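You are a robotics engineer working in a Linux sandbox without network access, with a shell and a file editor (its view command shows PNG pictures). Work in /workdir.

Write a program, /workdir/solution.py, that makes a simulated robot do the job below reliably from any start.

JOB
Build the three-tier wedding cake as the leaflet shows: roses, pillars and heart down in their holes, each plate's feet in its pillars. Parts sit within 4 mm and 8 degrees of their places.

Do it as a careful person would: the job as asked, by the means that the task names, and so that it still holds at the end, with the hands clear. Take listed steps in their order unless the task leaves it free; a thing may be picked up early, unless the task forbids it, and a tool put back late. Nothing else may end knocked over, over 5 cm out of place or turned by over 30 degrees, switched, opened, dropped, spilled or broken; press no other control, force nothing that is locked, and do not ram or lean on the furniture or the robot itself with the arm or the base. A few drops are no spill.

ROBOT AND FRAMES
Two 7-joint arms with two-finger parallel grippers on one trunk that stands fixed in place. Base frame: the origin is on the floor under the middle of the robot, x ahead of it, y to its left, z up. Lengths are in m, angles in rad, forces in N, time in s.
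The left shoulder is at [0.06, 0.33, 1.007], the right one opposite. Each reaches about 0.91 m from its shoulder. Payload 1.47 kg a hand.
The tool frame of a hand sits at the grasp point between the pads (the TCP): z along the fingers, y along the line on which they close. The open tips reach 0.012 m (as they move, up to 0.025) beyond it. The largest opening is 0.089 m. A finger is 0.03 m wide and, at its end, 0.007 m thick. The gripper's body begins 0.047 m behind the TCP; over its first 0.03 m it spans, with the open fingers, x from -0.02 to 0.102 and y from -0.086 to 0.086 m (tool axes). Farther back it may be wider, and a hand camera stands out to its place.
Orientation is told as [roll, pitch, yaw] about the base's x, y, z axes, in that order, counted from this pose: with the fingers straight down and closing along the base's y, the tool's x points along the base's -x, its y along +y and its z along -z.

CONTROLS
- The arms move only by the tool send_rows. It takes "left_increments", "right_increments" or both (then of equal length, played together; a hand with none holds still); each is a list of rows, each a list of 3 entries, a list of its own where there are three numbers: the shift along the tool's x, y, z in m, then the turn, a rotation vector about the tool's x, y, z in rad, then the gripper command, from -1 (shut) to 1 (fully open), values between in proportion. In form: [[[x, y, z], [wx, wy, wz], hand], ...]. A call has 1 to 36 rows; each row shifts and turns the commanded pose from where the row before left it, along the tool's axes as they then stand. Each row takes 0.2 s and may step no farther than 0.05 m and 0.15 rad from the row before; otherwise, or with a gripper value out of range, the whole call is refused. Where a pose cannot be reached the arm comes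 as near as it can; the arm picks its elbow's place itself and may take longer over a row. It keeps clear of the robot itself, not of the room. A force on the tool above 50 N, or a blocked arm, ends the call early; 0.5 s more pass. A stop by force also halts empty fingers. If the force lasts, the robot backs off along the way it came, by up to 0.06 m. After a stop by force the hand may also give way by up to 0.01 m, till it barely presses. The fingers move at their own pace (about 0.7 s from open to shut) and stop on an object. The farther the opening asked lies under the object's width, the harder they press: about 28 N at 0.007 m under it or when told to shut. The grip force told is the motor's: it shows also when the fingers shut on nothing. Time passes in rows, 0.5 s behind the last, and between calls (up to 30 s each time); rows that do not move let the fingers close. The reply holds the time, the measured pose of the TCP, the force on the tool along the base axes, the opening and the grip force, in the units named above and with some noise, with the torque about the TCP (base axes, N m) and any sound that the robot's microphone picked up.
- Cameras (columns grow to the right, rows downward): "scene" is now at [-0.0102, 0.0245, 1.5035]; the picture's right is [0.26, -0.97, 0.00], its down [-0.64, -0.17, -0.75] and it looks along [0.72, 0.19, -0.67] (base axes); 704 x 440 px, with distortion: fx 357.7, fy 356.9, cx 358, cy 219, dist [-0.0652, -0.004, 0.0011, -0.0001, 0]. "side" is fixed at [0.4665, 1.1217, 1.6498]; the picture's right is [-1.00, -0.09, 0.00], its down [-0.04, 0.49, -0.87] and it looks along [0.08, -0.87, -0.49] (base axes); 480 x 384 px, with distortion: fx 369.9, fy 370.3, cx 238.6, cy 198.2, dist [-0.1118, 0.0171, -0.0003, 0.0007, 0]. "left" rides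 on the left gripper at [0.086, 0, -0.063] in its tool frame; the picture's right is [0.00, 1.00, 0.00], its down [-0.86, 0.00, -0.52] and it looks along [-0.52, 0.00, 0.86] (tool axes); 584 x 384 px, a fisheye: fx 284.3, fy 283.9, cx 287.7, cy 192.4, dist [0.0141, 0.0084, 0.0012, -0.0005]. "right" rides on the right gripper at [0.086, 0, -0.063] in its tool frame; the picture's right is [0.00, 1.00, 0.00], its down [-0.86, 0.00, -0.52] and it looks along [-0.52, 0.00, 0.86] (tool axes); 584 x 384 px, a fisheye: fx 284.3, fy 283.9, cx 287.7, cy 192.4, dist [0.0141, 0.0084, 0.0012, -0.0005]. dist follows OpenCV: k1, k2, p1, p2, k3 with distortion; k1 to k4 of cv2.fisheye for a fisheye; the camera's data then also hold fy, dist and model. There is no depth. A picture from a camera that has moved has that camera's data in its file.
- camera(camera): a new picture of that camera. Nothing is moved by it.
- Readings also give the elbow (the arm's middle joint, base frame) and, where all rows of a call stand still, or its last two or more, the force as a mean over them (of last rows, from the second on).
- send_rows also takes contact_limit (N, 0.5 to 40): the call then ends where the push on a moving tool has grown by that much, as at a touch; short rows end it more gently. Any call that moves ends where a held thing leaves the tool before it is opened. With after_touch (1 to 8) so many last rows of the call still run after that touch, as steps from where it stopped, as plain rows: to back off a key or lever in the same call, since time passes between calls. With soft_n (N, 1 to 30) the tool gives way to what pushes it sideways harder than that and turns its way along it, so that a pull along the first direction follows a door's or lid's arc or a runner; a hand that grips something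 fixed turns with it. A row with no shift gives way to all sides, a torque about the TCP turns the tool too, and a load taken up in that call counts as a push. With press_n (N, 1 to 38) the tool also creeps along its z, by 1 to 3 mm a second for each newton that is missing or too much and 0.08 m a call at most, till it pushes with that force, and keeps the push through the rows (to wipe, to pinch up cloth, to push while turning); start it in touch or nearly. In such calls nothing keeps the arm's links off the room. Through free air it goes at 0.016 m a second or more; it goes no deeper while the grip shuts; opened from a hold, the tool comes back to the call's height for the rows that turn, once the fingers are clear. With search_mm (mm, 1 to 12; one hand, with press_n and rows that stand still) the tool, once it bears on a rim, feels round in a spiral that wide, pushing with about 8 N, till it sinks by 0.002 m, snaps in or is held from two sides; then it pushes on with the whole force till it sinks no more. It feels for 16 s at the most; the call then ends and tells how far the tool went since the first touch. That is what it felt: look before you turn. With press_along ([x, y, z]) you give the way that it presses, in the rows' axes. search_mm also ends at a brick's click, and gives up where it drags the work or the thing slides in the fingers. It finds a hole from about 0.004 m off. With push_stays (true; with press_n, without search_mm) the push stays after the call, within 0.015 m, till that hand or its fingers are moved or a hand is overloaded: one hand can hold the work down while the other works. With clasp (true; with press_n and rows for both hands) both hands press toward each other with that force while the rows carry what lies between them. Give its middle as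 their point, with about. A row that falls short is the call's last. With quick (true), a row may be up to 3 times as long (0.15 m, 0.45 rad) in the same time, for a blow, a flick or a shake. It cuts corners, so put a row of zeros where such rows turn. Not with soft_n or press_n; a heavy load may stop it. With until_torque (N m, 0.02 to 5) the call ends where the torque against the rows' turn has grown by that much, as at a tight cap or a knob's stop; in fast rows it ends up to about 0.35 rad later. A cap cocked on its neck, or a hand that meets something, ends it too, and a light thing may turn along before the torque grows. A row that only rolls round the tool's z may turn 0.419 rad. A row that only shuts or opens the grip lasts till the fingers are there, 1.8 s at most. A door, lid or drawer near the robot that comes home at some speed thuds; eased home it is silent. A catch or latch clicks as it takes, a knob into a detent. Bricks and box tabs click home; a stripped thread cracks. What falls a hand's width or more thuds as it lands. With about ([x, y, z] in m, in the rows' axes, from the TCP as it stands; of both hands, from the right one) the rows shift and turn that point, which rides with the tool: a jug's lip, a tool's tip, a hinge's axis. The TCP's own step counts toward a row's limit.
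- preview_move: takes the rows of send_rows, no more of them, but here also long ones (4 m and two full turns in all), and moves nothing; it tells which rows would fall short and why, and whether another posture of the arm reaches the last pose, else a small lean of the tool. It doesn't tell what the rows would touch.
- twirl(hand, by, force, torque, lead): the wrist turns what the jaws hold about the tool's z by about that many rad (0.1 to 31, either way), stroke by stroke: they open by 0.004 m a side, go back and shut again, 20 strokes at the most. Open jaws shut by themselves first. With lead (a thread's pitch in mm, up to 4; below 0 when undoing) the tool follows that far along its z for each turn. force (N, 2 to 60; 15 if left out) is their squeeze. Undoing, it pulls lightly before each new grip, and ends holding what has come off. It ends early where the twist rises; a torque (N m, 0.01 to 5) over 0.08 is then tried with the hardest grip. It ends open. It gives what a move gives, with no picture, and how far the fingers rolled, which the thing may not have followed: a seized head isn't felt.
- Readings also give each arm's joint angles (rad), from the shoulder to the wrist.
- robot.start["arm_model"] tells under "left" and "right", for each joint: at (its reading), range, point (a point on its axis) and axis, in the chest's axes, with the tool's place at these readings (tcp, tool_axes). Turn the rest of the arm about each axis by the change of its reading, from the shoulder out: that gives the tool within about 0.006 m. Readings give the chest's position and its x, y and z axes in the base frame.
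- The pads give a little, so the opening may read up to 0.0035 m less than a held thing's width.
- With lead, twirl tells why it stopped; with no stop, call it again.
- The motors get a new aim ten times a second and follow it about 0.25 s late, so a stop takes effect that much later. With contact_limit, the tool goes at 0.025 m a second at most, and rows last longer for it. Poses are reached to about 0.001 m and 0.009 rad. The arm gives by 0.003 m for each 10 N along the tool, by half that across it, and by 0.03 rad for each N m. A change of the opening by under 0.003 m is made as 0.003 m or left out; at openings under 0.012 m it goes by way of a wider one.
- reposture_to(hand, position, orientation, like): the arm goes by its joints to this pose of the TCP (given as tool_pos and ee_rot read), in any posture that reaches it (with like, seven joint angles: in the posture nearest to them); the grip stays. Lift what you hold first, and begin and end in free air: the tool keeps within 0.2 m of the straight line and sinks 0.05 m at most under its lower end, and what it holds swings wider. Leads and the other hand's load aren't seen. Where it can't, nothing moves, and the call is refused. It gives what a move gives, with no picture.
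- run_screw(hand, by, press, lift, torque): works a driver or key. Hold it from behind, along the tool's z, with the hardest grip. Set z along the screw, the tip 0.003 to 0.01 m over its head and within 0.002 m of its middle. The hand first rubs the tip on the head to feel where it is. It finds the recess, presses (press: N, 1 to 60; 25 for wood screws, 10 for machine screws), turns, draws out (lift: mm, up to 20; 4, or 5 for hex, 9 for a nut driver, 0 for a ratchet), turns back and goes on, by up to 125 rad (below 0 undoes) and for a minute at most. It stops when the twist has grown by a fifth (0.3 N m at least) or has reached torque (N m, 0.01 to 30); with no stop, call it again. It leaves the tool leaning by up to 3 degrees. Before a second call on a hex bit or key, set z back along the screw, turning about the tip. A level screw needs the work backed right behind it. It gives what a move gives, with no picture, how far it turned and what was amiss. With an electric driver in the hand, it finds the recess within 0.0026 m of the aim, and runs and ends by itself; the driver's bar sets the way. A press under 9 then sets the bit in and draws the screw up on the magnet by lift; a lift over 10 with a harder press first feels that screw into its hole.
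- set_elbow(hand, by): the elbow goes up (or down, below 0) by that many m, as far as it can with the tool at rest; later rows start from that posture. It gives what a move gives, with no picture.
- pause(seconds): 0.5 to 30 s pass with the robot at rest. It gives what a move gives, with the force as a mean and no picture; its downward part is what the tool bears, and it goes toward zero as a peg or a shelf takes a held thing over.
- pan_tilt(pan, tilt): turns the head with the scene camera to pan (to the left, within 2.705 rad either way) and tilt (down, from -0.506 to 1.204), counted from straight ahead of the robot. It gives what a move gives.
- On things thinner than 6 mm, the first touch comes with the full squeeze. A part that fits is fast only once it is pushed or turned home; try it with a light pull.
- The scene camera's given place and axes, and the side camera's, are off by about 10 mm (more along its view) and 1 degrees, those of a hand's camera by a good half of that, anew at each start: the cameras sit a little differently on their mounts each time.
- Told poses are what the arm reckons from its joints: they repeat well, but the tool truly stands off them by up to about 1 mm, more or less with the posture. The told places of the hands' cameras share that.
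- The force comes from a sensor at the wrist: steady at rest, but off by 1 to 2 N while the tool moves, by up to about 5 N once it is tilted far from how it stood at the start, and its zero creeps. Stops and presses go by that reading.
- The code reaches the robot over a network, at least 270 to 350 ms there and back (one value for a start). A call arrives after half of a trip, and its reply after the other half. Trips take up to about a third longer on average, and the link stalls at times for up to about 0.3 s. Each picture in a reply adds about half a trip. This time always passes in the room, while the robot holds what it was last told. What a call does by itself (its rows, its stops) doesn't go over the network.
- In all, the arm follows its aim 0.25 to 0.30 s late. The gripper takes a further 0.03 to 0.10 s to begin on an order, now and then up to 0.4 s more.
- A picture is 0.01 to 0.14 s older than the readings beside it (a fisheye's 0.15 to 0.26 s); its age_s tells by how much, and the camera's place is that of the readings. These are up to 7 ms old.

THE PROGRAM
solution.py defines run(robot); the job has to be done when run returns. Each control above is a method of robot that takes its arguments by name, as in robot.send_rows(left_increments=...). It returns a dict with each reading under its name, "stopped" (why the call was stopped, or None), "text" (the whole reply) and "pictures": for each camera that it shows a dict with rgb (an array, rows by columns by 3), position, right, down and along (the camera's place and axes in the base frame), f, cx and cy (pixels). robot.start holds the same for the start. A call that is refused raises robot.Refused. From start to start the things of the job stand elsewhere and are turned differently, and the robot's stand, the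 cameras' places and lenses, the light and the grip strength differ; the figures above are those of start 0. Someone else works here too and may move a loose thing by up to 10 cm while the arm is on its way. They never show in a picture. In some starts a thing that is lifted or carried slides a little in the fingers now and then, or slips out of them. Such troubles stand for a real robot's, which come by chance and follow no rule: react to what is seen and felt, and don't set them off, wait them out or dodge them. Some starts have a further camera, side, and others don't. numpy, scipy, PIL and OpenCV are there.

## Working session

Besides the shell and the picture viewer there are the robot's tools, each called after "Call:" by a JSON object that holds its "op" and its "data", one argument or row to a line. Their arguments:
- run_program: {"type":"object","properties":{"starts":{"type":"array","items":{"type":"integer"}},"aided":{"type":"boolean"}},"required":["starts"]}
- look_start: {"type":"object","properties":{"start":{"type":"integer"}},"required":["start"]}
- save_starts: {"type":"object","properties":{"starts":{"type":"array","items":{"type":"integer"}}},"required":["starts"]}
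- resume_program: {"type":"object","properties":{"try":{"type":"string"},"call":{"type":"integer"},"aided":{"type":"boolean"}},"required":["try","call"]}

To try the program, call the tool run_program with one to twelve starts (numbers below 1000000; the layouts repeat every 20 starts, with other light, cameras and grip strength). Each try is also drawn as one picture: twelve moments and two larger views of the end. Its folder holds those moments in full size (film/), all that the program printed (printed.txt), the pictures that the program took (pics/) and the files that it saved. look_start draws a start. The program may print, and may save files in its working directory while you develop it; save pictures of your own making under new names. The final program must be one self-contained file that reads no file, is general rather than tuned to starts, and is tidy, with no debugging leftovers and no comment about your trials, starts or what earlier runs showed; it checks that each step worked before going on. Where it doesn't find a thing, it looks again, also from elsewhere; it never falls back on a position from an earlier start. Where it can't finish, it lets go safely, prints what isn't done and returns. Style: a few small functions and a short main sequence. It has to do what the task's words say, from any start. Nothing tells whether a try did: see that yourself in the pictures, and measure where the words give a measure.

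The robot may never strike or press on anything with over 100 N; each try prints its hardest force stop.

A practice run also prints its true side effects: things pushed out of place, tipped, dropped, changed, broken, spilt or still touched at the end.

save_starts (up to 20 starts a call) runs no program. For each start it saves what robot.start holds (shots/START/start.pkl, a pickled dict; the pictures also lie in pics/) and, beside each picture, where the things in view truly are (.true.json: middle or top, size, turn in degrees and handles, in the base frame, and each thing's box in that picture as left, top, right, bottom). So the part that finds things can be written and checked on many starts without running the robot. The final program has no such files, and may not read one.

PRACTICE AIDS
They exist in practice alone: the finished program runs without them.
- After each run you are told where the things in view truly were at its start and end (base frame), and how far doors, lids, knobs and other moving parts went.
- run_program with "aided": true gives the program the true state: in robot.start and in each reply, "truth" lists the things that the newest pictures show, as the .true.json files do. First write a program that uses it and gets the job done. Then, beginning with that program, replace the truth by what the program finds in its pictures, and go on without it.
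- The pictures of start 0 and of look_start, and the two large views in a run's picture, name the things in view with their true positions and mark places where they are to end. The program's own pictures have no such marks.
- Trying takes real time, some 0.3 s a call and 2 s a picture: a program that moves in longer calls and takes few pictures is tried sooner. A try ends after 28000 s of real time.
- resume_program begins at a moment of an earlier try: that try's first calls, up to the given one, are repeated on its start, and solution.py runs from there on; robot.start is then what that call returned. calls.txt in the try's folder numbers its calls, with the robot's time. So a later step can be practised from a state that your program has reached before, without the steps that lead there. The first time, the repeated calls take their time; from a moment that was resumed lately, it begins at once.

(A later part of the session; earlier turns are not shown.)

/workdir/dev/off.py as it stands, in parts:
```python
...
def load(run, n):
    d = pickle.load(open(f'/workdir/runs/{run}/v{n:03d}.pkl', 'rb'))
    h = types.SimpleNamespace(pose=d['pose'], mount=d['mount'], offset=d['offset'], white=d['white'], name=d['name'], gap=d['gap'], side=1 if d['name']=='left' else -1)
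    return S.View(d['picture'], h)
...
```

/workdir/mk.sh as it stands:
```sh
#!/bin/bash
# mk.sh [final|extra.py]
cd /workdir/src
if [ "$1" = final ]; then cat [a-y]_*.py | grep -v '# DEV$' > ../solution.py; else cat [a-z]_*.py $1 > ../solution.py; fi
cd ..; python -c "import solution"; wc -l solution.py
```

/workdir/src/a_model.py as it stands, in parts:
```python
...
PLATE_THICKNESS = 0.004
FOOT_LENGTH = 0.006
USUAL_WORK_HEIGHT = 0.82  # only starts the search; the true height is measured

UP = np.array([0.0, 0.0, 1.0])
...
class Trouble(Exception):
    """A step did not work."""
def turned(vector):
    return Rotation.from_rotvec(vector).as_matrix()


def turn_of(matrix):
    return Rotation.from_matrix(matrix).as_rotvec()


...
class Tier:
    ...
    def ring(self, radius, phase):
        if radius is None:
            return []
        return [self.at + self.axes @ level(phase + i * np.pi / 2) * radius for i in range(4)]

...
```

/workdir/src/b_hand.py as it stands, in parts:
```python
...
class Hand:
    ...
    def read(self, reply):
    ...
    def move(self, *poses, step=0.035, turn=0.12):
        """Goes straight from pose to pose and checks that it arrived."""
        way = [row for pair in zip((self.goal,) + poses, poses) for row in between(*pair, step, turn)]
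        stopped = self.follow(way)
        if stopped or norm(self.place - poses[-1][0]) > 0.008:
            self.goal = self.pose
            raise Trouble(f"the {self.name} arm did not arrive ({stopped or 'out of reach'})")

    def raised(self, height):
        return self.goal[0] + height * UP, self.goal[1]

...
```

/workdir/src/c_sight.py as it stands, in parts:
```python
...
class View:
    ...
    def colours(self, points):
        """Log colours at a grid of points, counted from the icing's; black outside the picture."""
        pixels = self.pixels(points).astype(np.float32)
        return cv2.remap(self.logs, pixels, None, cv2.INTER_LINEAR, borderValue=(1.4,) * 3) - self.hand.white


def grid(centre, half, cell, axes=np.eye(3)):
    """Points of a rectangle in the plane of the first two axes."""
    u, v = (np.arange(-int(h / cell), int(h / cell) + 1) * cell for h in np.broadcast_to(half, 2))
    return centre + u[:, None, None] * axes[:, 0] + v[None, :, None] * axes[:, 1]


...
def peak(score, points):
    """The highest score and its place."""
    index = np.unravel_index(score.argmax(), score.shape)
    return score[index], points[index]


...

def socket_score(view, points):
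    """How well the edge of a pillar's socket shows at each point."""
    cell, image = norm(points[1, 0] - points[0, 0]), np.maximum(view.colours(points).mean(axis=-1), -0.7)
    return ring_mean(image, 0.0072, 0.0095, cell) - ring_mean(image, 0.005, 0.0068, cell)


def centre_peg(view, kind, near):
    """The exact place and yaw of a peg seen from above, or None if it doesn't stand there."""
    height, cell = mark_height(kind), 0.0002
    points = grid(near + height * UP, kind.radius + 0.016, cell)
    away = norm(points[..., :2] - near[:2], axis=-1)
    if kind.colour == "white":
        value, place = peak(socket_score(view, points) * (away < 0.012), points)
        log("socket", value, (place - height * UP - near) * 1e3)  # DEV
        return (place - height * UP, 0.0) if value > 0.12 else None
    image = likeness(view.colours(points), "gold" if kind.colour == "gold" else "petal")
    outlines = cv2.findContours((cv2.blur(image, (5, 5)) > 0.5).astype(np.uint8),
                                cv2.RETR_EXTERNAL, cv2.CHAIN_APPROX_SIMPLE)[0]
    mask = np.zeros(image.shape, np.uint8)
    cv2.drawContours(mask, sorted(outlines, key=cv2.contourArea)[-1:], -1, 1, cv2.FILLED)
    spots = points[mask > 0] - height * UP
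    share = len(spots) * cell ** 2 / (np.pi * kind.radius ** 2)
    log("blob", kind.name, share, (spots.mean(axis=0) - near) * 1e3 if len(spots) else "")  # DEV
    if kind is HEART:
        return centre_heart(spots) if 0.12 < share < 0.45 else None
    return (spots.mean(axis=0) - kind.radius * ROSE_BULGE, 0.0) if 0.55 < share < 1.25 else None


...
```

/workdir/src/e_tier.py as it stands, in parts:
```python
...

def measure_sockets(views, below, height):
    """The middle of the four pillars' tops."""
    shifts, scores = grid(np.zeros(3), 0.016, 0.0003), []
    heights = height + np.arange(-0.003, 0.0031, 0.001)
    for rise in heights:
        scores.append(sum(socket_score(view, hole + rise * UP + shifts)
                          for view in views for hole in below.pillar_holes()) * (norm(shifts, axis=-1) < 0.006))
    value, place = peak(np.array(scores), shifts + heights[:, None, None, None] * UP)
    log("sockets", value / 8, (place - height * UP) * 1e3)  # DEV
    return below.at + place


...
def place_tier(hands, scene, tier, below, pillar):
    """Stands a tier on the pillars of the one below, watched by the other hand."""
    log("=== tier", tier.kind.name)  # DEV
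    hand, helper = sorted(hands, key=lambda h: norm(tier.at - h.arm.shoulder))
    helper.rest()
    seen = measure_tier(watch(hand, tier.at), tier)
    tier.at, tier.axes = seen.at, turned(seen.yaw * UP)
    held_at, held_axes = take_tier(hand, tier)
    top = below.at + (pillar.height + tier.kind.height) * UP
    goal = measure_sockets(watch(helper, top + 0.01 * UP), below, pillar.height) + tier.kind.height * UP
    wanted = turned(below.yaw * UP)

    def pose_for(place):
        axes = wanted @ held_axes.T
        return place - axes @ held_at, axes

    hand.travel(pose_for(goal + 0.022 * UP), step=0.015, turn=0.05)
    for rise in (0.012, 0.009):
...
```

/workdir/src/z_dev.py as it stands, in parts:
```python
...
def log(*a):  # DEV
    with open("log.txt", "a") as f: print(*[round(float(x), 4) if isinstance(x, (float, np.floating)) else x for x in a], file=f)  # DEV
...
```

View /workdir/dev/m.png

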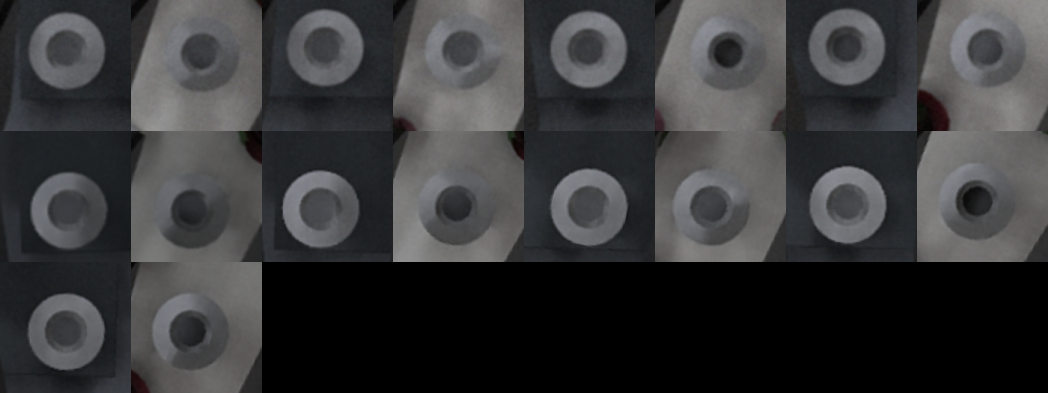

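```bash
cd /workdir; python - <<'E'
p='src/c_sight.py'; s=open(p).read()
a=s.index('def socket_score('); b=s.index('def centre_peg(')
s=s[:a]+'''def circle_score(view, points, radii):
    """Up to 1: how well edges run along circles of these radii around each point."""
    cell = norm(points[1, 0] - points[0, 0])
    image = cv2.GaussianBlur(view.colours(points).mean(axis=-1).astype(np.float32), (0, 0), 0.0005 / cell)
    slope = np.tensordot([1, 1j], np.gradient(image, cell), 1)
    edges = slope ** 2 / (abs(slope) ** 2 + 35.0 ** 2)
    reach = int(max(radii) / cell) + 4
    around = np.tensordot([1, 1j], np.mgrid[-reach:reach + 1, -reach:reach + 1], 1) * cell
    rings = [np.exp(-((abs(around) - radius) / 0.0004) ** 2) for radius in radii]
    kernel = np.mean([ring / ring.sum() for ring in rings], axis=0) * np.exp(2j * np.angle(around))
    return sum(cv2.filter2D(part(edges).copy(), -1, part(kernel).copy()) for part in (np.real, np.imag))


def socket_score(view, kind, points):
    """How well a pillar's top with its socket shows at each point."""
    return circle_score(view, points, (SOCKET_RADIUS, kind.radius))


'''+s[b:]
s=s.replace("socket_score(view, points) * (away","socket_score(view, kind, points) * (away")
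open(p,'w').write(s)
p='src/a_model.py'; s=open(p).read()
s=s.replace("FOOT_LENGTH = 0.006\n","FOOT_LENGTH = 0.006\nSOCKET_RADIUS = 0.007\n")
open(p,'w').write(s)
p='src/e_tier.py'; s=open(p).read()
s=s.replace("def measure_sockets(views, below, height):","def measure_sockets(views, below, pillar):")
s=s.replace("shifts, scores = grid(np.zeros(3), 0.016, 0.0003), []","shifts, scores, height = grid(np.zeros(3), 0.022, 0.0003), [], pillar.height")
s=s.replace("socket_score(view, hole","socket_score(view, pillar, hole").replace("below, pillar.height) + tier","below, pillar) + tier")
open(p,'w').write(s)
E
./mk.sh; cat > dev/u3.py <<'E'
import sys; sys.path.insert(0,'/workdir/dev')
from off import *
import re
for run in ['012_start0','012_start2','012_start3']:
    L=open(f'/workdir/runs/{run}/log.txt').read().splitlines()
    for l in L:
        m=re.match(r'\s+picture (\d+)',l)
        if m: n=int(m.group(1))
        if l.startswith('=== peg'):
            nums=[float(x) for x in re.findall(r'-?\d+\.\d*',l)]; k=0
        if l.startswith('socket '):
            v=load(run,n); near=np.array(nums[3*k:3*k+3]); k+=1
            pts=S.grid(near+0.066*S.UP,0.029,0.0002); away=np.linalg.norm(pts[...,:2]-near[:2],axis=-1)
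            val,pl=S.peak(S.socket_score(v,S.LONG,pts)*(away<0.012),pts)
            best=[]
            for rr in (np.arange(0.0058,0.0078,0.0002),np.arange(0.012,0.0142,0.0002)):
                sc=[(S.circle_score(v,pts,(r,))*(away<0.005)).max() for r in rr]; best+= [rr[np.argmax(sc)]*1e3,max(sc)]
            sec=(S.socket_score(v,S.LONG,pts)*(away<0.012)*(np.linalg.norm(pts-pl,axis=-1)>0.003)).max()
            print(run,n,round(val,2),round(sec,2),((pl-near)[:2]*1e3).round(1),np.round(best,2))
E
python dev/u3.py
```

```text
1016 solution.py
012_start0 39 0.83 0.36 [-0.8  0.2] [ 6.2   0.84 12.8   0.99]
012_start0 42 0.63 0.23 [0.8 0.2] [ 6.    0.89 12.6   0.52]
012_start0 43 0.89 0.35 [-0.4 -1. ] [ 6.    0.89 12.6   0.99]
012_start0 46 0.63 0.25 [ 0.2 -0.6] [ 6.   0.9 12.6  0.5]
012_start0 47 0.92 0.35 [-0.4 -0.4] [ 6.2   0.93 12.8   0.99]
012_start0 50 0.61 0.26 [-0.2  0.4] [ 5.8   0.96 12.6   0.58]
012_start0 51 0.92 0.33 [-0.2 -0.6] [ 6.    0.94 12.8   0.99]
012_start0 54 0.73 0.27 [0.4 0. ] [ 6.2   0.92 12.6   0.75]
012_start2 39 0.85 0.4 [0. 0.] [ 7.    0.72 12.8   0.99]
012_start2 42 0.62 0.26 [-0.2  0. ] [ 5.8   0.77 12.6   0.57]
012_start3 39 0.87 0.39 [ 0.8 -1. ] [ 7.    0.77 12.6   0.99]
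012_start3 42 0.57 0.24 [-0.2 -0.8] [ 6.    0.82 12.6   0.54]
012_start3 43 0.92 0.31 [ 1.  -0.6] [ 7.    0.88 12.6   0.99]
012_start3 46 0.73 0.22 [ 0.4 -0.4] [ 6.2  0.9 12.6  0.7]
012_start3 47 0.94 0.35 [0.2 0. ] [ 7.    0.91 12.6   0.99]
012_start3 50 0.67 0.28 [-0.6 -0.2] [ 5.8   0.93 12.6   0.69]
012_start3 51 0.95 0.35 [0.4 0.2] [ 7.    0.92 12.4   0.99]
012_start3 54 0.77 0.24 [ 0.6 -0.2] [ 5.8   0.87 12.6   0.85]
```

```bash
cd /workdir; sed -i 's/return circle_score(view, points, (SOCKET_RADIUS, kind.radius))/return circle_score(view, points, (SOCKET_RADIUS - 0.001, SOCKET_RADIUS, kind.radius - 0.0003))/; s/if value > 0.12 else None/if value > 0.42 else None/' src/c_sight.py; ./mk.sh; python dev/u3.py | cut -c1-45 | paste - - -
```

```text
1016 solution.py
012_start0 39 0.81 0.33 [-1.  0.] [ 6.2   0.8	012_start0 42 0.67 0.23 [0.4 0. ] [ 6.    0.8	012_start0 43 0.86 0.3 [-0.8 -1.4] [ 6.    0.
012_start0 46 0.66 0.21 [-0.2 -1. ] [ 6.   0.	012_start0 47 0.9 0.36 [-0.8 -0.6] [ 6.2   0.	012_start0 50 0.7 0.24 [-0.4  0. ] [ 5.8   0.
012_start0 51 0.91 0.35 [-0.6 -1. ] [ 6.    0	012_start0 54 0.77 0.23 [ 0.2 -0.4] [ 6.2   0	012_start2 39 0.71 0.32 [ 0.  -0.6] [ 7.    0
012_start2 42 0.57 0.3 [-0.4 -0.4] [ 5.8   0.	012_start3 39 0.75 0.33 [ 0.6 -1.6] [ 7.    0	012_start3 42 0.61 0.25 [-0.6 -1.4] [ 6.    0
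012_start3 43 0.8 0.27 [ 0.8 -0.8] [ 7.    0.	012_start3 46 0.74 0.24 [ 0.2 -0.8] [ 6.2  0.	012_start3 47 0.83 0.31 [ 0.  -0.4] [ 7.    0
012_start3 50 0.68 0.27 [-1.  -0.8] [ 5.8   0	012_start3 51 0.88 0.31 [ 0.4 -0.4] [ 7.    0	012_start3 54 0.74 0.22 [ 0.2 -0.6] [ 5.8   0
```

Call:
{"op": "run_program", "data": {
  "starts": [0,2,3,4]
}}

```text
start 0: the program ran to its end; ended at 280 s after 159 calls; force stops 0; side effects: rose pink is still touched; picture: runs/017_start0/film.png
truly, at the start (base frame, m): bottom cake tier middle [0.777, 0.056, 0.779], turned -90.0 degrees; pink sugar rose middle [0.626, -0.348, 0.762], turned -90.0 degrees; pink sugar rose middle [0.626, -0.288, 0.762], turned -90.0 degrees; pink sugar rose middle [0.626, -0.228, 0.762], turned -90.0 degrees; pink sugar rose middle [0.627, -0.168, 0.762], turned -90.0 degrees; large red sugar rose middle [0.627, -0.108, 0.765], turned -90.0 degrees; long pillar middle [0.683, 0.232, 0.783], turned -90.0 degrees; long pillar middle [0.683, 0.294, 0.783], turned -90.0 degrees; long pillar middle [0.683, 0.356, 0.783], turned -90.0 degrees; long pillar middle [0.683, 0.418, 0.783], turned -90.0 degrees; middle cake tier middle [0.823, 0.321, 0.79], turned -90.0 degrees; small yellow sugar rose middle [0.696, -0.348, 0.76], turned -90.0 degrees; small yellow sugar rose middle [0.696, -0.288, 0.76], turned -90.0 degrees; small yellow sugar rose middle [0.696, -0.228, 0.76], turned -90.0 degrees; small yellow sugar rose middle [0.697, -0.168, 0.76], turned -90.0 degrees; short pillar middle [0.618, 0.232, 0.773], turned -90.0 degrees
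truly, at the end (base frame, m): bottom cake tier middle [0.777, 0.056, 0.779], turned -90.0 degrees; pink sugar rose middle [0.694, 0.053, 0.842], turned -50.0 degrees; pink sugar rose middle [0.776, -0.022, 0.822], turned -73.0 degrees; pink sugar rose middle [0.777, 0.136, 0.822], turned -72.0 degrees; pink sugar rose middle [0.856, 0.057, 0.822], turned -80.0 degrees; large red sugar rose middle [0.777, 0.057, 0.825], turned -82.0 degrees; long pillar middle [0.683, 0.232, 0.783], turned -90.0 degrees; long pillar middle [0.683, 0.294, 0.783], turned -90.0 degrees; long pillar middle [0.683, 0.356, 0.783], turned -90.0 degrees; long pillar middle [0.683, 0.418, 0.783], turned -90.0 degrees; middle cake tier middle [0.823, 0.321, 0.79], turned -90.0 degrees; small yellow sugar rose middle [0.696, -0.228, 0.76], turned -90.0 degrees; small yellow sugar rose middle [0.697, -0.168, 0.76], turned -90.0 degrees; short pillar middle [0.618, 0.232, 0.773], turned -90.0 degrees; short pillar middle [0.618, 0.294, 0.773], turned -90.0 degrees; short pillar middle [0.618, 0.356, 0.773], turned -90.0 degrees
The cake is not finished: the pink rose did not go into its hole

start 2: the program ran to its end; ended at 274 s after 159 calls; force stops 0; side effects: rose pink is still touched; picture: runs/017_start2/film.png
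truly, at the start (base frame, m): bottom cake tier middle [0.784, 0.051, 0.779], turned -88.0 degrees; pink sugar rose middle [0.645, -0.358, 0.762], turned -88.0 degrees; pink sugar rose middle [0.644, -0.298, 0.762], turned -88.0 degrees; pink sugar rose middle [0.642, -0.238, 0.762], turned -88.0 degrees; pink sugar rose middle [0.64, -0.178, 0.762], turned -88.0 degrees; large red sugar rose middle [0.639, -0.118, 0.765], turned -88.0 degrees; long pillar middle [0.684, 0.223, 0.783], turned -88.0 degrees; long pillar middle [0.682, 0.285, 0.783], turned -88.0 degrees; long pillar middle [0.68, 0.347, 0.783], turned -88.0 degrees; long pillar middle [0.679, 0.409, 0.783], turned -88.0 degrees; middle cake tier middle [0.821, 0.317, 0.79], turned -88.0 degrees; small yellow sugar rose middle [0.715, -0.356, 0.76], turned -88.0 degrees; small yellow sugar rose middle [0.714, -0.296, 0.76], turned -88.0 degrees; small yellow sugar rose middle [0.712, -0.236, 0.76], turned -88.0 degrees; small yellow sugar rose middle [0.71, -0.176, 0.76], turned -88.0 degrees; short pillar middle [0.619, 0.221, 0.773], turned -88.0 degrees
truly, at the end (base frame, m): bottom cake tier middle [0.784, 0.051, 0.779], turned -88.0 degrees; pink sugar rose middle [0.703, 0.045, 0.842], turned -54.0 degrees; pink sugar rose middle [0.786, -0.028, 0.822], turned -69.0 degrees; pink sugar rose middle [0.781, 0.13, 0.822], turned -67.0 degrees; pink sugar rose middle [0.862, 0.054, 0.822], turned -96.0 degrees; large red sugar rose middle [0.784, 0.051, 0.825], turned -79.0 degrees; long pillar middle [0.684, 0.223, 0.783], turned -88.0 degrees; long pillar middle [0.682, 0.285, 0.783], turned -88.0 degrees; long pillar middle [0.68, 0.347, 0.783], turned -88.0 degrees; long pillar middle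 [0.679, 0.409, 0.783], turned -88.0 degrees; middle cake tier middle [0.821, 0.317, 0.79], turned -88.0 degrees; small yellow sugar rose middle [0.712, -0.236, 0.76], turned -88.0 degrees; small yellow sugar rose middle [0.71, -0.176, 0.76], turned -88.0 degrees; short pillar middle [0.619, 0.221, 0.773], turned -88.0 degrees; short pillar middle [0.617, 0.283, 0.773], turned -88.0 degrees; short pillar middle [0.615, 0.345, 0.773], turned -88.0 degrees
The cake is not finished: the pink rose did not go into its hole

start 3: the program ran to its end; ended at 253 s after 147 calls; force stops 0; side effects: rose pink is still touched; picture: runs/017_start3/film.png
truly, at the start (base frame, m): bottom cake tier middle [0.776, 0.03, 0.779], turned -92.0 degrees; pink sugar rose middle [0.614, -0.37, 0.762], turned -92.0 degrees; pink sugar rose middle [0.615, -0.31, 0.762], turned -92.0 degrees; pink sugar rose middle [0.617, -0.25, 0.762], turned -92.0 degrees; pink sugar rose middle [0.619, -0.19, 0.762], turned -92.0 degrees; large red sugar rose middle [0.621, -0.13, 0.765], turned -92.0 degrees; long pillar middle [0.686, 0.208, 0.783], turned -92.0 degrees; long pillar middle [0.688, 0.27, 0.783], turned -92.0 degrees; long pillar middle [0.69, 0.332, 0.783], turned -92.0 degrees; long pillar middle [0.692, 0.394, 0.783], turned -92.0 degrees; middle cake tier middle [0.829, 0.294, 0.79], turned -92.0 degrees; small yellow sugar rose middle [0.684, -0.372, 0.76], turned -92.0 degrees; small yellow sugar rose middle [0.685, -0.312, 0.76], turned -92.0 degrees; small yellow sugar rose middle [0.687, -0.252, 0.76], turned -92.0 degrees; small yellow sugar rose middle [0.689, -0.192, 0.76], turned -92.0 degrees; short pillar middle [0.621, 0.21, 0.773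], turned -92.0 degrees
truly, at the end (base frame, m): bottom cake tier middle [0.776, 0.03, 0.779], turned -92.0 degrees; pink sugar rose middle [0.694, 0.028, 0.842], turned -57.0 degrees; pink sugar rose middle [0.773, -0.048, 0.822], turned -73.0 degrees; pink sugar rose middle [0.778, 0.109, 0.822], turned -69.0 degrees; pink sugar rose middle [0.854, 0.028, 0.822], turned -88.0 degrees; large red sugar rose middle [0.775, 0.03, 0.825], turned -85.0 degrees; long pillar middle [0.686, 0.208, 0.783], turned -92.0 degrees; long pillar middle [0.688, 0.27, 0.783], turned -92.0 degrees; long pillar middle [0.69, 0.332, 0.783], turned -92.0 degrees; long pillar middle [0.692, 0.394, 0.783], turned -92.0 degrees; middle cake tier middle [0.829, 0.294, 0.79], turned -92.0 degrees; small yellow sugar rose middle [0.685, -0.312, 0.76], turned -92.0 degrees; small yellow sugar rose middle [0.687, -0.252, 0.76], turned -92.0 degrees; small yellow sugar rose middle [0.689, -0.192, 0.76], turned -92.0 degrees; short pillar middle [0.621, 0.21, 0.773], turned -92.0 degrees; short pillar middle [0.623, 0.272, 0.773], turned -92.0 degrees
The cake is not finished: the pink rose did not go into its hole

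start 4: the program ran to its end; ended at 291 s after 166 calls; force stops 0; side effects: rose pink is still touched; picture: runs/017_start4/film.png
truly, at the start (base frame, m): bottom cake tier middle [0.777, 0.035, 0.779], turned -90.0 degrees; pink sugar rose middle [0.627, -0.37, 0.762], turned -90.0 degrees; pink sugar rose middle [0.627, -0.31, 0.762], turned -90.0 degrees; pink sugar rose middle [0.627, -0.25, 0.762], turned -90.0 degrees; pink sugar rose middle [0.627, -0.19, 0.762], turned -90.0 degrees; large red sugar rose middle [0.627, -0.13, 0.765], turned -90.0 degrees; long pillar middle [0.682, 0.21, 0.783], turned -90.0 degrees; long pillar middle [0.682, 0.272, 0.783], turned -90.0 degrees; long pillar middle [0.682, 0.334, 0.783], turned -90.0 degrees; long pillar middle [0.682, 0.396, 0.783], turned -90.0 degrees; middle cake tier middle [0.822, 0.3, 0.79], turned -90.0 degrees; small yellow sugar rose middle [0.697, -0.37, 0.76], turned -90.0 degrees; small yellow sugar rose middle [0.697, -0.31, 0.76], turned -90.0 degrees; small yellow sugar rose middle [0.697, -0.25, 0.76], turned -90.0 degrees; small yellow sugar rose middle [0.697, -0.19, 0.76], turned -90.0 degrees; short pillar middle [0.617, 0.21, 0.773], turned -90.0 degrees
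truly, at the end (base frame, m): bottom cake tier middle [0.777, 0.035, 0.779], turned -90.0 degrees; pink sugar rose middle [0.627, -0.37, 0.762], turned -90.0 degrees; pink sugar rose middle [0.772, -0.049, 0.842], turned -71.0 degrees; pink sugar rose middle [0.777, 0.113, 0.822], turned -69.0 degrees; pink sugar rose middle [0.856, 0.034, 0.822], turned -105.0 degrees; large red sugar rose middle [0.777, 0.034, 0.825], turned -79.0 degrees; long pillar middle [0.682, 0.21, 0.783], turned -90.0 degrees; long pillar middle [0.682, 0.272, 0.783], turned -90.0 degrees; long pillar middle [0.682, 0.334, 0.783], turned -90.0 degrees; long pillar middle [0.682, 0.396, 0.783], turned -90.0 degrees; middle cake tier middle [0.822, 0.3, 0.79], turned -90.0 degrees; small yellow sugar rose middle [0.697, -0.31, 0.76], turned -90.0 degrees; small yellow sugar rose middle [0.697, -0.25, 0.76], turned -90.0 degrees; short pillar middle [0.617, 0.21, 0.773], turned -90.0 degrees; short pillar middle [0.617, 0.272, 0.773], turned -90.0 degrees; short pillar middle [0.617, 0.334, 0.773], turned -90.0 degrees
The cake is not finished: the pink rose did not go into its hole
```

```bash
cd /workdir; for r in 017_start0 017_start4; do echo $r; grep -E "^(===|probe|blob|refresh|plan)" runs/$r/log.txt | cut -c1-150 | head -40; done; awk '/=== peg/{n++} n==5' runs/017_start0/log.txt | head -24 | cut -c1-230
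```

```text
017_start0
=== peg pink rose [ 0.628  -0.1635  0.7612] -> [0.8565 0.0554 0.8212]
plan right [57.     16.3456 25.8244] 0.398 0.398
blob pink rose 0.9133 [-1.6752 -3.4727  0.    ]
refresh 5 [-0.2769  0.4465 -0.3009] -0.1997 [ 0.1  0.2 -0.3 -0.1  0.  -0.1 -0.1  0.1  0.1 -0.1]
probe pink rose [0. 0. 0.] short 3.4224
blob pink rose 0.8691 [-0.6258  1.9873  0.    ]
=== peg pink rose [ 0.628  -0.228   0.7612] -> [0.7778 0.1347 0.8212]
plan right [57.     10.1903 32.9215] 0.398 0.398
blob pink rose 0.9126 [-1.5956  1.3753  0.    ]
refresh 6 [-0.7647  0.3257  0.26  ] -0.1855 [ 0.1  0.1  0.  -0.  -0.3 -0.1  0.1 -0.   0.1  0.1 -0.1  0. ]
probe pink rose [0. 0. 0.] short 0.3141
blob pink rose 0.8602 [-1.2584  1.5675  0.    ]
=== peg red rose [ 0.628  -0.105   0.7612] -> [0.7775 0.0557 0.8212]
plan right [57.     21.6161 28.2645] 0.1253 0.1253
blob red rose 0.8989 [-1.6977 -1.7636  0.    ]
refresh 5 [-0.3401  0.3042  0.0627] -0.0276 [ 0.1  0.  -0.   0.  -0.1  0.   0.  -0.1  0.   0.1]
probe red rose [0. 0. 0.] short 16.96
probe red rose [1.7615 0.9471 0.    ] short 19.46
probe red rose [-1.7615 -0.9471  0.    ] short 19.36
probe red rose [0.0606 1.9991 0.    ] short 19.46
probe red rose [-0.0606 -1.9991  0.    ] short 15.26
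probe red rose [-1.701  1.052  0.   ] short 19.26
probe red rose [ 1.701 -1.052  0.   ] short -0.34
blob red rose 0.8627 [-1.0879  1.98    0.    ]
=== peg pink rose [ 0.628  -0.291   0.7612] -> [ 0.7771 -0.0233  0.8212]
plan right [57.      3.9394 23.1582] 0.398 0.398
blob pink rose 0.9202 [-1.3737  4.8344  0.    ]
refresh 6 [ 0.0807  0.674  -0.2656] -0.1302 [-0.1  0.   0.   0.1 -0.2 -0.1 -0.2 -0.3  0.4 -0.   0.   0.1]
probe pink rose [0. 0. 0.] short 17.0619
probe pink rose [1.8388 0.7865 0.    ] short 0.0619
blob pink rose 0.8778 [-1.7621  1.9289  0.    ]
=== peg pink rose [ 0.6265 -0.3465  0.7612] -> [0.6985 0.056  0.8212]
plan right [57.     -1.6554 31.1586] 0.398 0.398
blob pink rose 0.9195 [0.2697 0.1907 0.    ]
refresh 5 [-0.5851  0.4841  0.1762] -0.1803 [ 0.1 -0.1 -0.1 -0.   0.1 -0.1  0.   0.1 -0.2  0.2]
probe pink rose [0. 0. 0.] short 19.0527
probe pink rose [1.7115 1.0348 0.    ] short 19.1527
probe pink rose [-1.7115 -1.0348  0.    ] short 19.1527
probe pink rose [-0.0404  1.9996  0.    ] short 19.0527
probe pink rose [ 0.0404 -1.9996  0.    ] short 19.1527
017_start4
=== peg pink rose [ 0.628  -0.186   0.7617] -> [0.8565 0.0337 0.8217]
plan right [57.     38.2156 24.5365] 0.8168 0.398
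blob pink rose 0.9045 [-1.7314 -4.078   0.    ]
refresh 4 [-0.3217  0.3559  0.1453] -0.0696 [-0.1  0.1 -0.   0.   0.  -0.1  0.1 -0. ]
probe pink rose [0. 0. 0.] short 0.1759
blob pink rose 0.8675 [-0.0475  1.1193 -0.    ]
=== peg pink rose [ 0.628  -0.2505  0.7617] -> [0.7776 0.1129 0.8217]
plan right [57.      7.9583 31.6711] 0.398 0.398
blob pink rose 0.9125 [-1.3012  0.2547  0.    ]
refresh 6 [-0.5794 -0.1175  0.4029] -0.019 [ 0.1  0.1  0.   0.1 -0.4 -0.1  0.  -0.1 -0.  -0.   0.   0. ]
probe pink rose [0. 0. 0.] short 17.1638
probe pink rose [1.7022 1.0501 0.    ] short 18.5638
probe pink rose [-1.7022 -1.0501  0.    ] short 18.4638
probe pink rose [-0.0583  1.9991  0.    ] short 18.4638
probe pink rose [ 0.0583 -1.9991  0.    ] short 14.9638
probe pink rose [-1.7605  0.9491  0.    ] short 18.6638
probe pink rose [ 1.7605 -0.9491  0.    ] short -0.8362
blob pink rose 0.8641 [-0.4524  0.5558 -0.    ]
=== peg red rose [ 0.628  -0.135   0.7617] -> [0.7775 0.0339 0.8217]
plan right [57.     18.9369 26.8825] 0.1453 0.1253
blob red rose 0.9018 [-1.3673  5.7965  0.    ]
refresh 5 [-0.3184  0.1721  0.1737] 0.035 [ 0.1  0.1 -0.1  0.  -0.1 -0.   0.1 -0.1  0.  -0. ]
probe red rose [0. 0. 0.] short 18.9936
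probe red rose [1.7839 0.9043 0.    ] short 13.5936
probe red rose [-1.7839 -0.9043  0.    ] short 18.9936
probe red rose [0.1088 1.997  0.    ] short 18.9936
probe red rose [-0.1088 -1.997   0.    ] short 18.7936
probe red rose [-1.6751  1.0927  0.    ] short 18.8936
probe red rose [ 1.6751 -1.0927  0.    ] short 16.4936
probe red rose [3.5677 1.8087 0.    ] short 18.7936
probe red rose [-3.5677 -1.8087  0.    ] short 18.8936
probe red rose [2.1854 3.3502 0.    ] short 18.8936
probe red rose [-2.1854 -3.3502  0.    ] short 18.9936
probe red rose [ 3.9941 -0.2175  0.    ] short -0.5064
blob red rose 0.8442 [-1.2396  1.2277 -0.    ]
=== peg pink rose [ 0.628  -0.315   0.7617] -> [ 0.7773 -0.0451  0.8217]
plan right [57.      1.5047 21.6497] 0.398 0.398
blob pink rose 0.9167 [-0.657  5.609  0.   ]
refresh 6 [-0.113   0.4821 -0.0018] -0.114 [ 0.1 -0.  -0.   0.2 -0.1 -0.1 -0.1 -0.1  0.2 -0.1 -0.1 -0. ]
probe pink rose [0. 0. 0.] short 19.1622
=== peg pink rose [ 0.6265 -0.3465  0.7612] -> [0.6985 0.056  0.8212]
plan right [57.     -1.6554 31.1586] 0.398 0.398
right rows 12 at [ 0.6312 -0.3507  0.8201] err [-3.3126 -1.0474 -0.1053] q [ 0.06  0.59 -0.1   2.44 -0.04 -0.88  0.07] F [-0.4 -1.2  2.3] gap 0.0432 t 200.4 
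   picture 35 right
blob pink rose 0.9195 [0.2697 0.1907 0.    ]
right rows 5 at [ 0.6119 -0.3488  0.7902] err [-3.9155 -1.1746 -0.0053] q [ 0.06  0.68 -0.1   2.47 -0.03 -0.99  0.07] F [-0.3 -1.   2.3] gap 0.0432 t 202.8 
right rows 1 at [ 0.6119 -0.3484  0.7899] err [-3.9155 -0.7746 -0.3053] q [ 0.06  0.68 -0.1   2.47 -0.03 -0.99  0.07] F [-0.2 -1.   2.1] gap 0.032 t 204.1 
   picture 36 right
right rows 4 at [ 0.612  -0.3481  0.8227] err [-3.8155 -0.4746  0.4947] q [ 0.06  0.56 -0.1   2.51 -0.03 -0.92  0.06] F [-0.2 -1.   2.3] gap 0.032 t 206.3 
right rows 15 at [0.6173 0.0088 0.8821] err [-4.2257 -0.6152  0.2288] q [ 0.48  0.53  0.1   2.19  0.1  -0.58 -0.11] F [-1.  -0.3  1.9] gap 0.0317 t 210.4 
   picture 37 right
refresh 5 [-0.5851  0.4841  0.1762] -0.1803 [ 0.1 -0.1 -0.1 -0.   0.1 -0.1  0.   0.1 -0.2  0.2]
right rows 6 at [0.6822 0.0476 0.8741] err [-2.9208 -1.0493  0.0527] q [ 0.52  0.72  0.07  1.86  0.13 -0.44 -0.14] F [-1.2  0.   1.6] gap 0.0317 t 213.1 
right rows 13 at [0.6822 0.0481 0.8691] err [-2.9208 -0.5493 20.0527] q [ 0.52  0.73  0.07  1.86  0.12 -0.45 -0.14] F [-1.3 -0.1  2.5] gap 0.0317 t 215.2 stopped in row 6 (right hand): the force on the tool changed by as much as w
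probe pink rose [0. 0. 0.] short 19.0527
right rows 3 at [0.6829 0.049  0.8733] err [-3.9322 -0.6841 -0.7473] q [ 0.52  0.72  0.07  1.86  0.13 -0.44 -0.14] F [-1.4  0.   1.7] gap 0.0317 t 216.6 
right rows 13 at [0.6831 0.0493 0.8692] err [-3.7322 -0.3841 20.1527] q [ 0.52  0.73  0.07  1.85  0.13 -0.44 -0.14] F [-1.  -0.4  2.3] gap 0.0317 t 218.7 stopped in row 6 (right hand): the force on the tool changed by as much as w
probe pink rose [1.7115 1.0348 0.    ] short 19.1527
right rows 3 at [0.6794 0.0468 0.8741] err [-4.0093 -0.8145  0.0527] q [ 0.52  0.71  0.07  1.88  0.13 -0.44 -0.14] F [-1.4  0.   1.6] gap 0.0317 t 220.1 
right rows 13 at [0.6795 0.0471 0.8692] err [-3.9093 -0.5145 20.1527] q [ 0.52  0.72  0.07  1.87  0.12 -0.45 -0.13] F [-1.2  0.1  2.4] gap 0.0317 t 222.1 stopped in row 5 (right hand): the force on the tool changed by as much as w
probe pink rose [-1.7115 -1.0348  0.    ] short 19.1527
right rows 3 at [0.6815 0.0499 0.8738] err [-3.5803 -0.7489 -0.2473] q [ 0.53  0.72  0.06  1.86  0.13 -0.44 -0.14] F [-1.3 -0.5  1.8] gap 0.0317 t 223.6 
right rows 13 at [0.6818 0.05   0.8691] err [-3.2803 -0.6489 20.0527] q [ 0.53  0.73  0.06  1.86  0.13 -0.45 -0.14] F [-1.  -0.2  2.3] gap 0.0317 t 225.4 stopped in row 5 (right hand): the force on the tool changed by as much as w
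probe pink rose [-0.0404  1.9996  0.    ] short 19.0527
```

```bash
cd /workdir; grep -m1 "stopped in row" runs/017_start0/log.txt | cut -c150-; grep -E "^right rows" runs/017_start0/log.txt | sed -E 's/right rows ([0-9]+) at.*err \[([^]]*)\].* t ([0-9.]+) ?(.{0,7}).*/\1|\2|\4/' | awk -F'|' '{split($2,a," "); printf "%s:%.1f,%.1f,%.1f%s  ", $1,a[1],a[2],a[3],($3!=""?"*":"")}' | fold -w 220
```

```text
6.1 stopped in row 13 (right hand): the force on the tool changed by as much as was asked; the commanded pose now lies on the row's line, as far along as the tool got
1:0.0,0.0,0.0  1:0.2,0.1,-0.2  6:-0.1,-1.1,-0.2  11:-0.3,0.4,-0.1  6:0.1,0.0,-0.2  4:0.9,-1.3,-0.1  5:-0.4,-0.1,-0.0  17:0.5,1.5,0.4  8:0.3,-1.0,0.6  5:-0.0,0.0,0.9  1:0.1,-0.4,1.1  4:-0.1,-0.3,0.9  15:-1.2,0.4,0.3  6:0.
1,0.7,1.3  13:-0.2,-0.6,4.4*  1:-0.7,0.5,-0.1  5:-0.9,-0.1,0.3  12:-0.7,-0.2,0.2  5:-1.0,0.3,0.1  1:-1.0,-0.1,-0.2  4:-1.3,-0.5,-0.5  18:-1.2,-0.2,0.7  6:-1.3,0.1,0.4  13:-0.7,0.0,1.3*  1:-1.7,-0.3,0.8  5:-1.1,0.3,0.5  1
0:-1.5,0.6,0.7  5:-1.8,0.6,0.8  1:-1.5,-0.4,0.1  4:-2.5,0.2,-0.2  11:-1.7,0.1,-0.2  6:-1.6,0.4,0.6  13:-1.5,0.0,18.0*  3:-1.9,0.4,-0.1  13:-1.6,0.4,20.5*  3:-1.9,0.1,-0.0  13:-2.0,0.2,20.4*  3:-2.0,-0.3,-0.2  13:-1.9,-0.
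1,20.5*  3:-2.2,-0.7,-0.3  13:-2.2,-0.3,16.3*  3:-2.1,-0.3,1.5  13:-2.1,-0.6,20.3*  3:-2.7,-0.8,-0.0  13:-2.6,-0.7,0.7*  1:-2.6,-0.7,0.0  5:-2.5,-0.5,0.0  12:-2.4,-0.6,0.2  5:-2.9,0.2,-0.2  1:-2.5,-1.0,-0.2  4:-3.1,-0.8,
-0.0  14:-3.4,0.1,0.2  6:-2.5,-0.9,1.0  13:-2.0,-1.3,18.1*  3:-3.2,-1.1,-0.1  13:-2.9,-1.5,1.1*  1:-3.3,-0.7,-0.3  5:-3.2,-1.2,-0.4  12:-3.3,-1.0,-0.1  5:-3.9,-1.2,-0.0  1:-3.9,-0.8,-0.3  4:-3.8,-0.5,0.5  15:-4.2,-0.6,0.
2  6:-2.9,-1.0,0.1  13:-2.9,-0.5,20.1*  3:-3.9,-0.7,-0.7  13:-3.7,-0.4,20.2*  3:-4.0,-0.8,0.1  13:-3.9,-0.5,20.2*  3:-3.6,-0.7,-0.2  13:-3.3,-0.6,20.1*  3:-3.8,-1.2,-0.5  13:-3.8,-1.2,20.2*  3:-3.8,-1.0,-0.3  13:-3.4,-0.
9,20.1*  3:-4.3,-1.3,-0.5  13:-4.0,-1.0,20.2*  3:-4.1,-0.6,0.1  13:-3.1,-1.7,15.9*  3:-4.5,-1.0,1.3  13:-4.5,-1.1,19.9*  3:-4.1,-1.7,-0.4  13:-4.0,-1.4,20.1*  3:-4.2,-0.8,-0.2  13:-4.0,-0.9,20.1*  3:-4.5,-1.7,-0.2  13:-3
.7,-1.4,14.0*  3:-4.3,-1.4,0.6  13:-4.5,-1.3,20.1*  3:-4.2,-2.1,-0.0  13:-4.4,-1.3,20.0*  3:-4.8,-1.0,-0.1  13:-4.9,-1.2,20.0*  3:-4.4,-0.8,-0.2  13:-3.9,-0.4,16.8*  3:-4.3,-1.9,1.2  13:-4.9,-1.6,20.2*  3:-4.8,-1.9,0.3  
13:-4.8,-1.9,20.0*  3:-5.0,-1.8,-0.0  13:-5.4,-1.8,20.0*  
```

```bash
cd /workdir; python - <<'E'
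p='src/b_hand.py'; s=open(p).read()
s=s.replace('''            raise Trouble(f"the {self.name} arm did not arrive ({stopped or 'out of reach'})")
''','''            raise Trouble(f"the {self.name} arm did not arrive ({stopped or 'out of reach'})")
        place, axes = self.goal  # rows are relative, so the goal is drawn to the readings lest it drift
        self.goal = (place + self.place) / 2, axes @ turned(turn_of(axes.T @ self.axes) / 2)
''')
open(p,'w').write(s)
E
./mk.sh
```

```text
1018 solution.py
```

Call:
{"op": "run_program", "data": {
  "starts": [0,3,4]
}}

```text
start 0: the program ran to its end; ended at 368 s after 204 calls; force stops 0; side effects: none; picture: runs/018_start0/film.png
truly, at the start (base frame, m): bottom cake tier middle [0.777, 0.056, 0.779], turned -90.0 degrees; pink sugar rose middle [0.626, -0.348, 0.762], turned -90.0 degrees; pink sugar rose middle [0.626, -0.288, 0.762], turned -90.0 degrees; pink sugar rose middle [0.626, -0.228, 0.762], turned -90.0 degrees; pink sugar rose middle [0.627, -0.168, 0.762], turned -90.0 degrees; large red sugar rose middle [0.627, -0.108, 0.765], turned -90.0 degrees; long pillar middle [0.683, 0.232, 0.783], turned -90.0 degrees; long pillar middle [0.683, 0.294, 0.783], turned -90.0 degrees; long pillar middle [0.683, 0.356, 0.783], turned -90.0 degrees; long pillar middle [0.683, 0.418, 0.783], turned -90.0 degrees; middle cake tier middle [0.823, 0.321, 0.79], turned -90.0 degrees; small yellow sugar rose middle [0.696, -0.348, 0.76], turned -90.0 degrees; small yellow sugar rose middle [0.696, -0.288, 0.76], turned -90.0 degrees; small yellow sugar rose middle [0.696, -0.228, 0.76], turned -90.0 degrees; small yellow sugar rose middle [0.697, -0.168, 0.76], turned -90.0 degrees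; short pillar middle [0.618, 0.232, 0.773], turned -90.0 degrees
truly, at the end (base frame, m): bottom cake tier middle [0.777, 0.056, 0.779], turned -90.0 degrees; pink sugar rose middle [0.698, 0.057, 0.822], turned -57.0 degrees; pink sugar rose middle [0.777, -0.022, 0.822], turned -72.0 degrees; pink sugar rose middle [0.778, 0.136, 0.822], turned -72.0 degrees; pink sugar rose middle [0.856, 0.057, 0.822], turned -80.0 degrees; large red sugar rose middle [0.777, 0.056, 0.825], turned -81.0 degrees; long pillar middle [0.814, 0.019, 0.843], turned -93.0 degrees; long pillar middle [0.815, 0.094, 0.843], turned -96.0 degrees; long pillar middle [0.741, 0.02, 0.843], turned -118.0 degrees; long pillar middle [0.741, 0.093, 0.843], turned -119.0 degrees; middle cake tier middle [0.778, 0.056, 0.913], turned -91.0 degrees; small yellow sugar rose middle [0.696, -0.348, 0.76], turned -90.0 degrees; small yellow sugar rose middle [0.696, -0.288, 0.76], turned -90.0 degrees; small yellow sugar rose middle [0.696, -0.228, 0.76], turned -90.0 degrees; small yellow sugar rose middle [0.697, -0.168, 0.76], turned -90.0 degrees; short pillar middle [0.618, 0.232, 0.773], turned -90.0 degrees
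The cake is not finished: no hand can bring the yellow rose to its hole

start 3: the program ran to its end; ended at 155 s after 93 calls; force stops 0; side effects: rose pink is still touched; picture: runs/018_start3/film.png
truly, at the start (base frame, m): bottom cake tier middle [0.776, 0.03, 0.779], turned -92.0 degrees; pink sugar rose middle [0.614, -0.37, 0.762], turned -92.0 degrees; pink sugar rose middle [0.615, -0.31, 0.762], turned -92.0 degrees; pink sugar rose middle [0.617, -0.25, 0.762], turned -92.0 degrees; pink sugar rose middle [0.619, -0.19, 0.762], turned -92.0 degrees; large red sugar rose middle [0.621, -0.13, 0.765], turned -92.0 degrees; long pillar middle [0.686, 0.208, 0.783], turned -92.0 degrees; long pillar middle [0.688, 0.27, 0.783], turned -92.0 degrees; long pillar middle [0.69, 0.332, 0.783], turned -92.0 degrees; long pillar middle [0.692, 0.394, 0.783], turned -92.0 degrees; middle cake tier middle [0.829, 0.294, 0.79], turned -92.0 degrees; small yellow sugar rose middle [0.684, -0.372, 0.76], turned -92.0 degrees; small yellow sugar rose middle [0.685, -0.312, 0.76], turned -92.0 degrees; small yellow sugar rose middle [0.687, -0.252, 0.76], turned -92.0 degrees; small yellow sugar rose middle [0.689, -0.192, 0.76], turned -92.0 degrees; short pillar middle [0.621, 0.21, 0.773], turned -92.0 degrees
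truly, at the end (base frame, m): bottom cake tier middle [0.776, 0.03, 0.779], turned -92.0 degrees; pink sugar rose middle [0.614, -0.37, 0.762], turned -92.0 degrees; pink sugar rose middle [0.615, -0.31, 0.762], turned -92.0 degrees; pink sugar rose middle [0.617, -0.25, 0.762], turned -92.0 degrees; pink sugar rose middle [0.856, 0.026, 0.835], turned -81.0 degrees; large red sugar rose middle [0.621, -0.13, 0.765], turned -92.0 degrees; long pillar middle [0.686, 0.208, 0.783], turned -92.0 degrees; long pillar middle [0.688, 0.27, 0.783], turned -92.0 degrees; long pillar middle [0.69, 0.332, 0.783], turned -92.0 degrees; long pillar middle [0.692, 0.394, 0.783], turned -92.0 degrees; middle cake tier middle [0.829, 0.294, 0.79], turned -92.0 degrees; small yellow sugar rose middle [0.684, -0.372, 0.76], turned -92.0 degrees; short pillar middle [0.621, 0.21, 0.773], turned -92.0 degrees; short pillar middle [0.623, 0.272, 0.773], turned -92.0 degrees; short pillar middle [0.625, 0.334, 0.773], turned -92.0 degrees; short pillar middle [0.627, 0.396, 0.773], turned -92.0 degrees
The cake is not finished: the pink rose did not go into its hole

start 4: the program ran to its end; ended at 334 s after 182 calls; force stops 0; side effects: tier middle is still touched; picture: runs/018_start4/film.png
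truly, at the start (base frame, m): bottom cake tier middle [0.777, 0.035, 0.779], turned -90.0 degrees; pink sugar rose middle [0.627, -0.37, 0.762], turned -90.0 degrees; pink sugar rose middle [0.627, -0.31, 0.762], turned -90.0 degrees; pink sugar rose middle [0.627, -0.25, 0.762], turned -90.0 degrees; pink sugar rose middle [0.627, -0.19, 0.762], turned -90.0 degrees; large red sugar rose middle [0.627, -0.13, 0.765], turned -90.0 degrees; long pillar middle [0.682, 0.21, 0.783], turned -90.0 degrees; long pillar middle [0.682, 0.272, 0.783], turned -90.0 degrees; long pillar middle [0.682, 0.334, 0.783], turned -90.0 degrees; long pillar middle [0.682, 0.396, 0.783], turned -90.0 degrees; middle cake tier middle [0.822, 0.3, 0.79], turned -90.0 degrees; small yellow sugar rose middle [0.697, -0.37, 0.76], turned -90.0 degrees; small yellow sugar rose middle [0.697, -0.31, 0.76], turned -90.0 degrees; small yellow sugar rose middle [0.697, -0.25, 0.76], turned -90.0 degrees; small yellow sugar rose middle [0.697, -0.19, 0.76], turned -90.0 degrees; short pillar middle [0.617, 0.21, 0.773], turned -90.0 degrees
truly, at the end (base frame, m): bottom cake tier middle [0.777, 0.035, 0.779], turned -90.0 degrees; pink sugar rose middle [0.698, 0.035, 0.822], turned -56.0 degrees; pink sugar rose middle [0.777, -0.044, 0.822], turned -70.0 degrees; pink sugar rose middle [0.777, 0.114, 0.822], turned -67.0 degrees; pink sugar rose middle [0.856, 0.035, 0.822], turned -84.0 degrees; large red sugar rose middle [0.778, 0.035, 0.825], turned -82.0 degrees; long pillar middle [0.814, -0.002, 0.843], turned -101.0 degrees; long pillar middle [0.814, 0.072, 0.843], turned -109.0 degrees; long pillar middle [0.74, -0.002, 0.843], turned -116.0 degrees; long pillar middle [0.74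, 0.071, 0.843], turned -117.0 degrees; middle cake tier middle [0.831, 0.28, 0.802], turned -74.0 degrees; small yellow sugar rose middle [0.697, -0.37, 0.76], turned -90.0 degrees; small yellow sugar rose middle [0.697, -0.31, 0.76], turned -90.0 degrees; small yellow sugar rose middle [0.697, -0.25, 0.76], turned -90.0 degrees; small yellow sugar rose middle [0.697, -0.19, 0.76], turned -90.0 degrees; short pillar middle [0.617, 0.21, 0.773], turned -90.0 degrees
The cake is not finished: the middle tier is not held firmly
```

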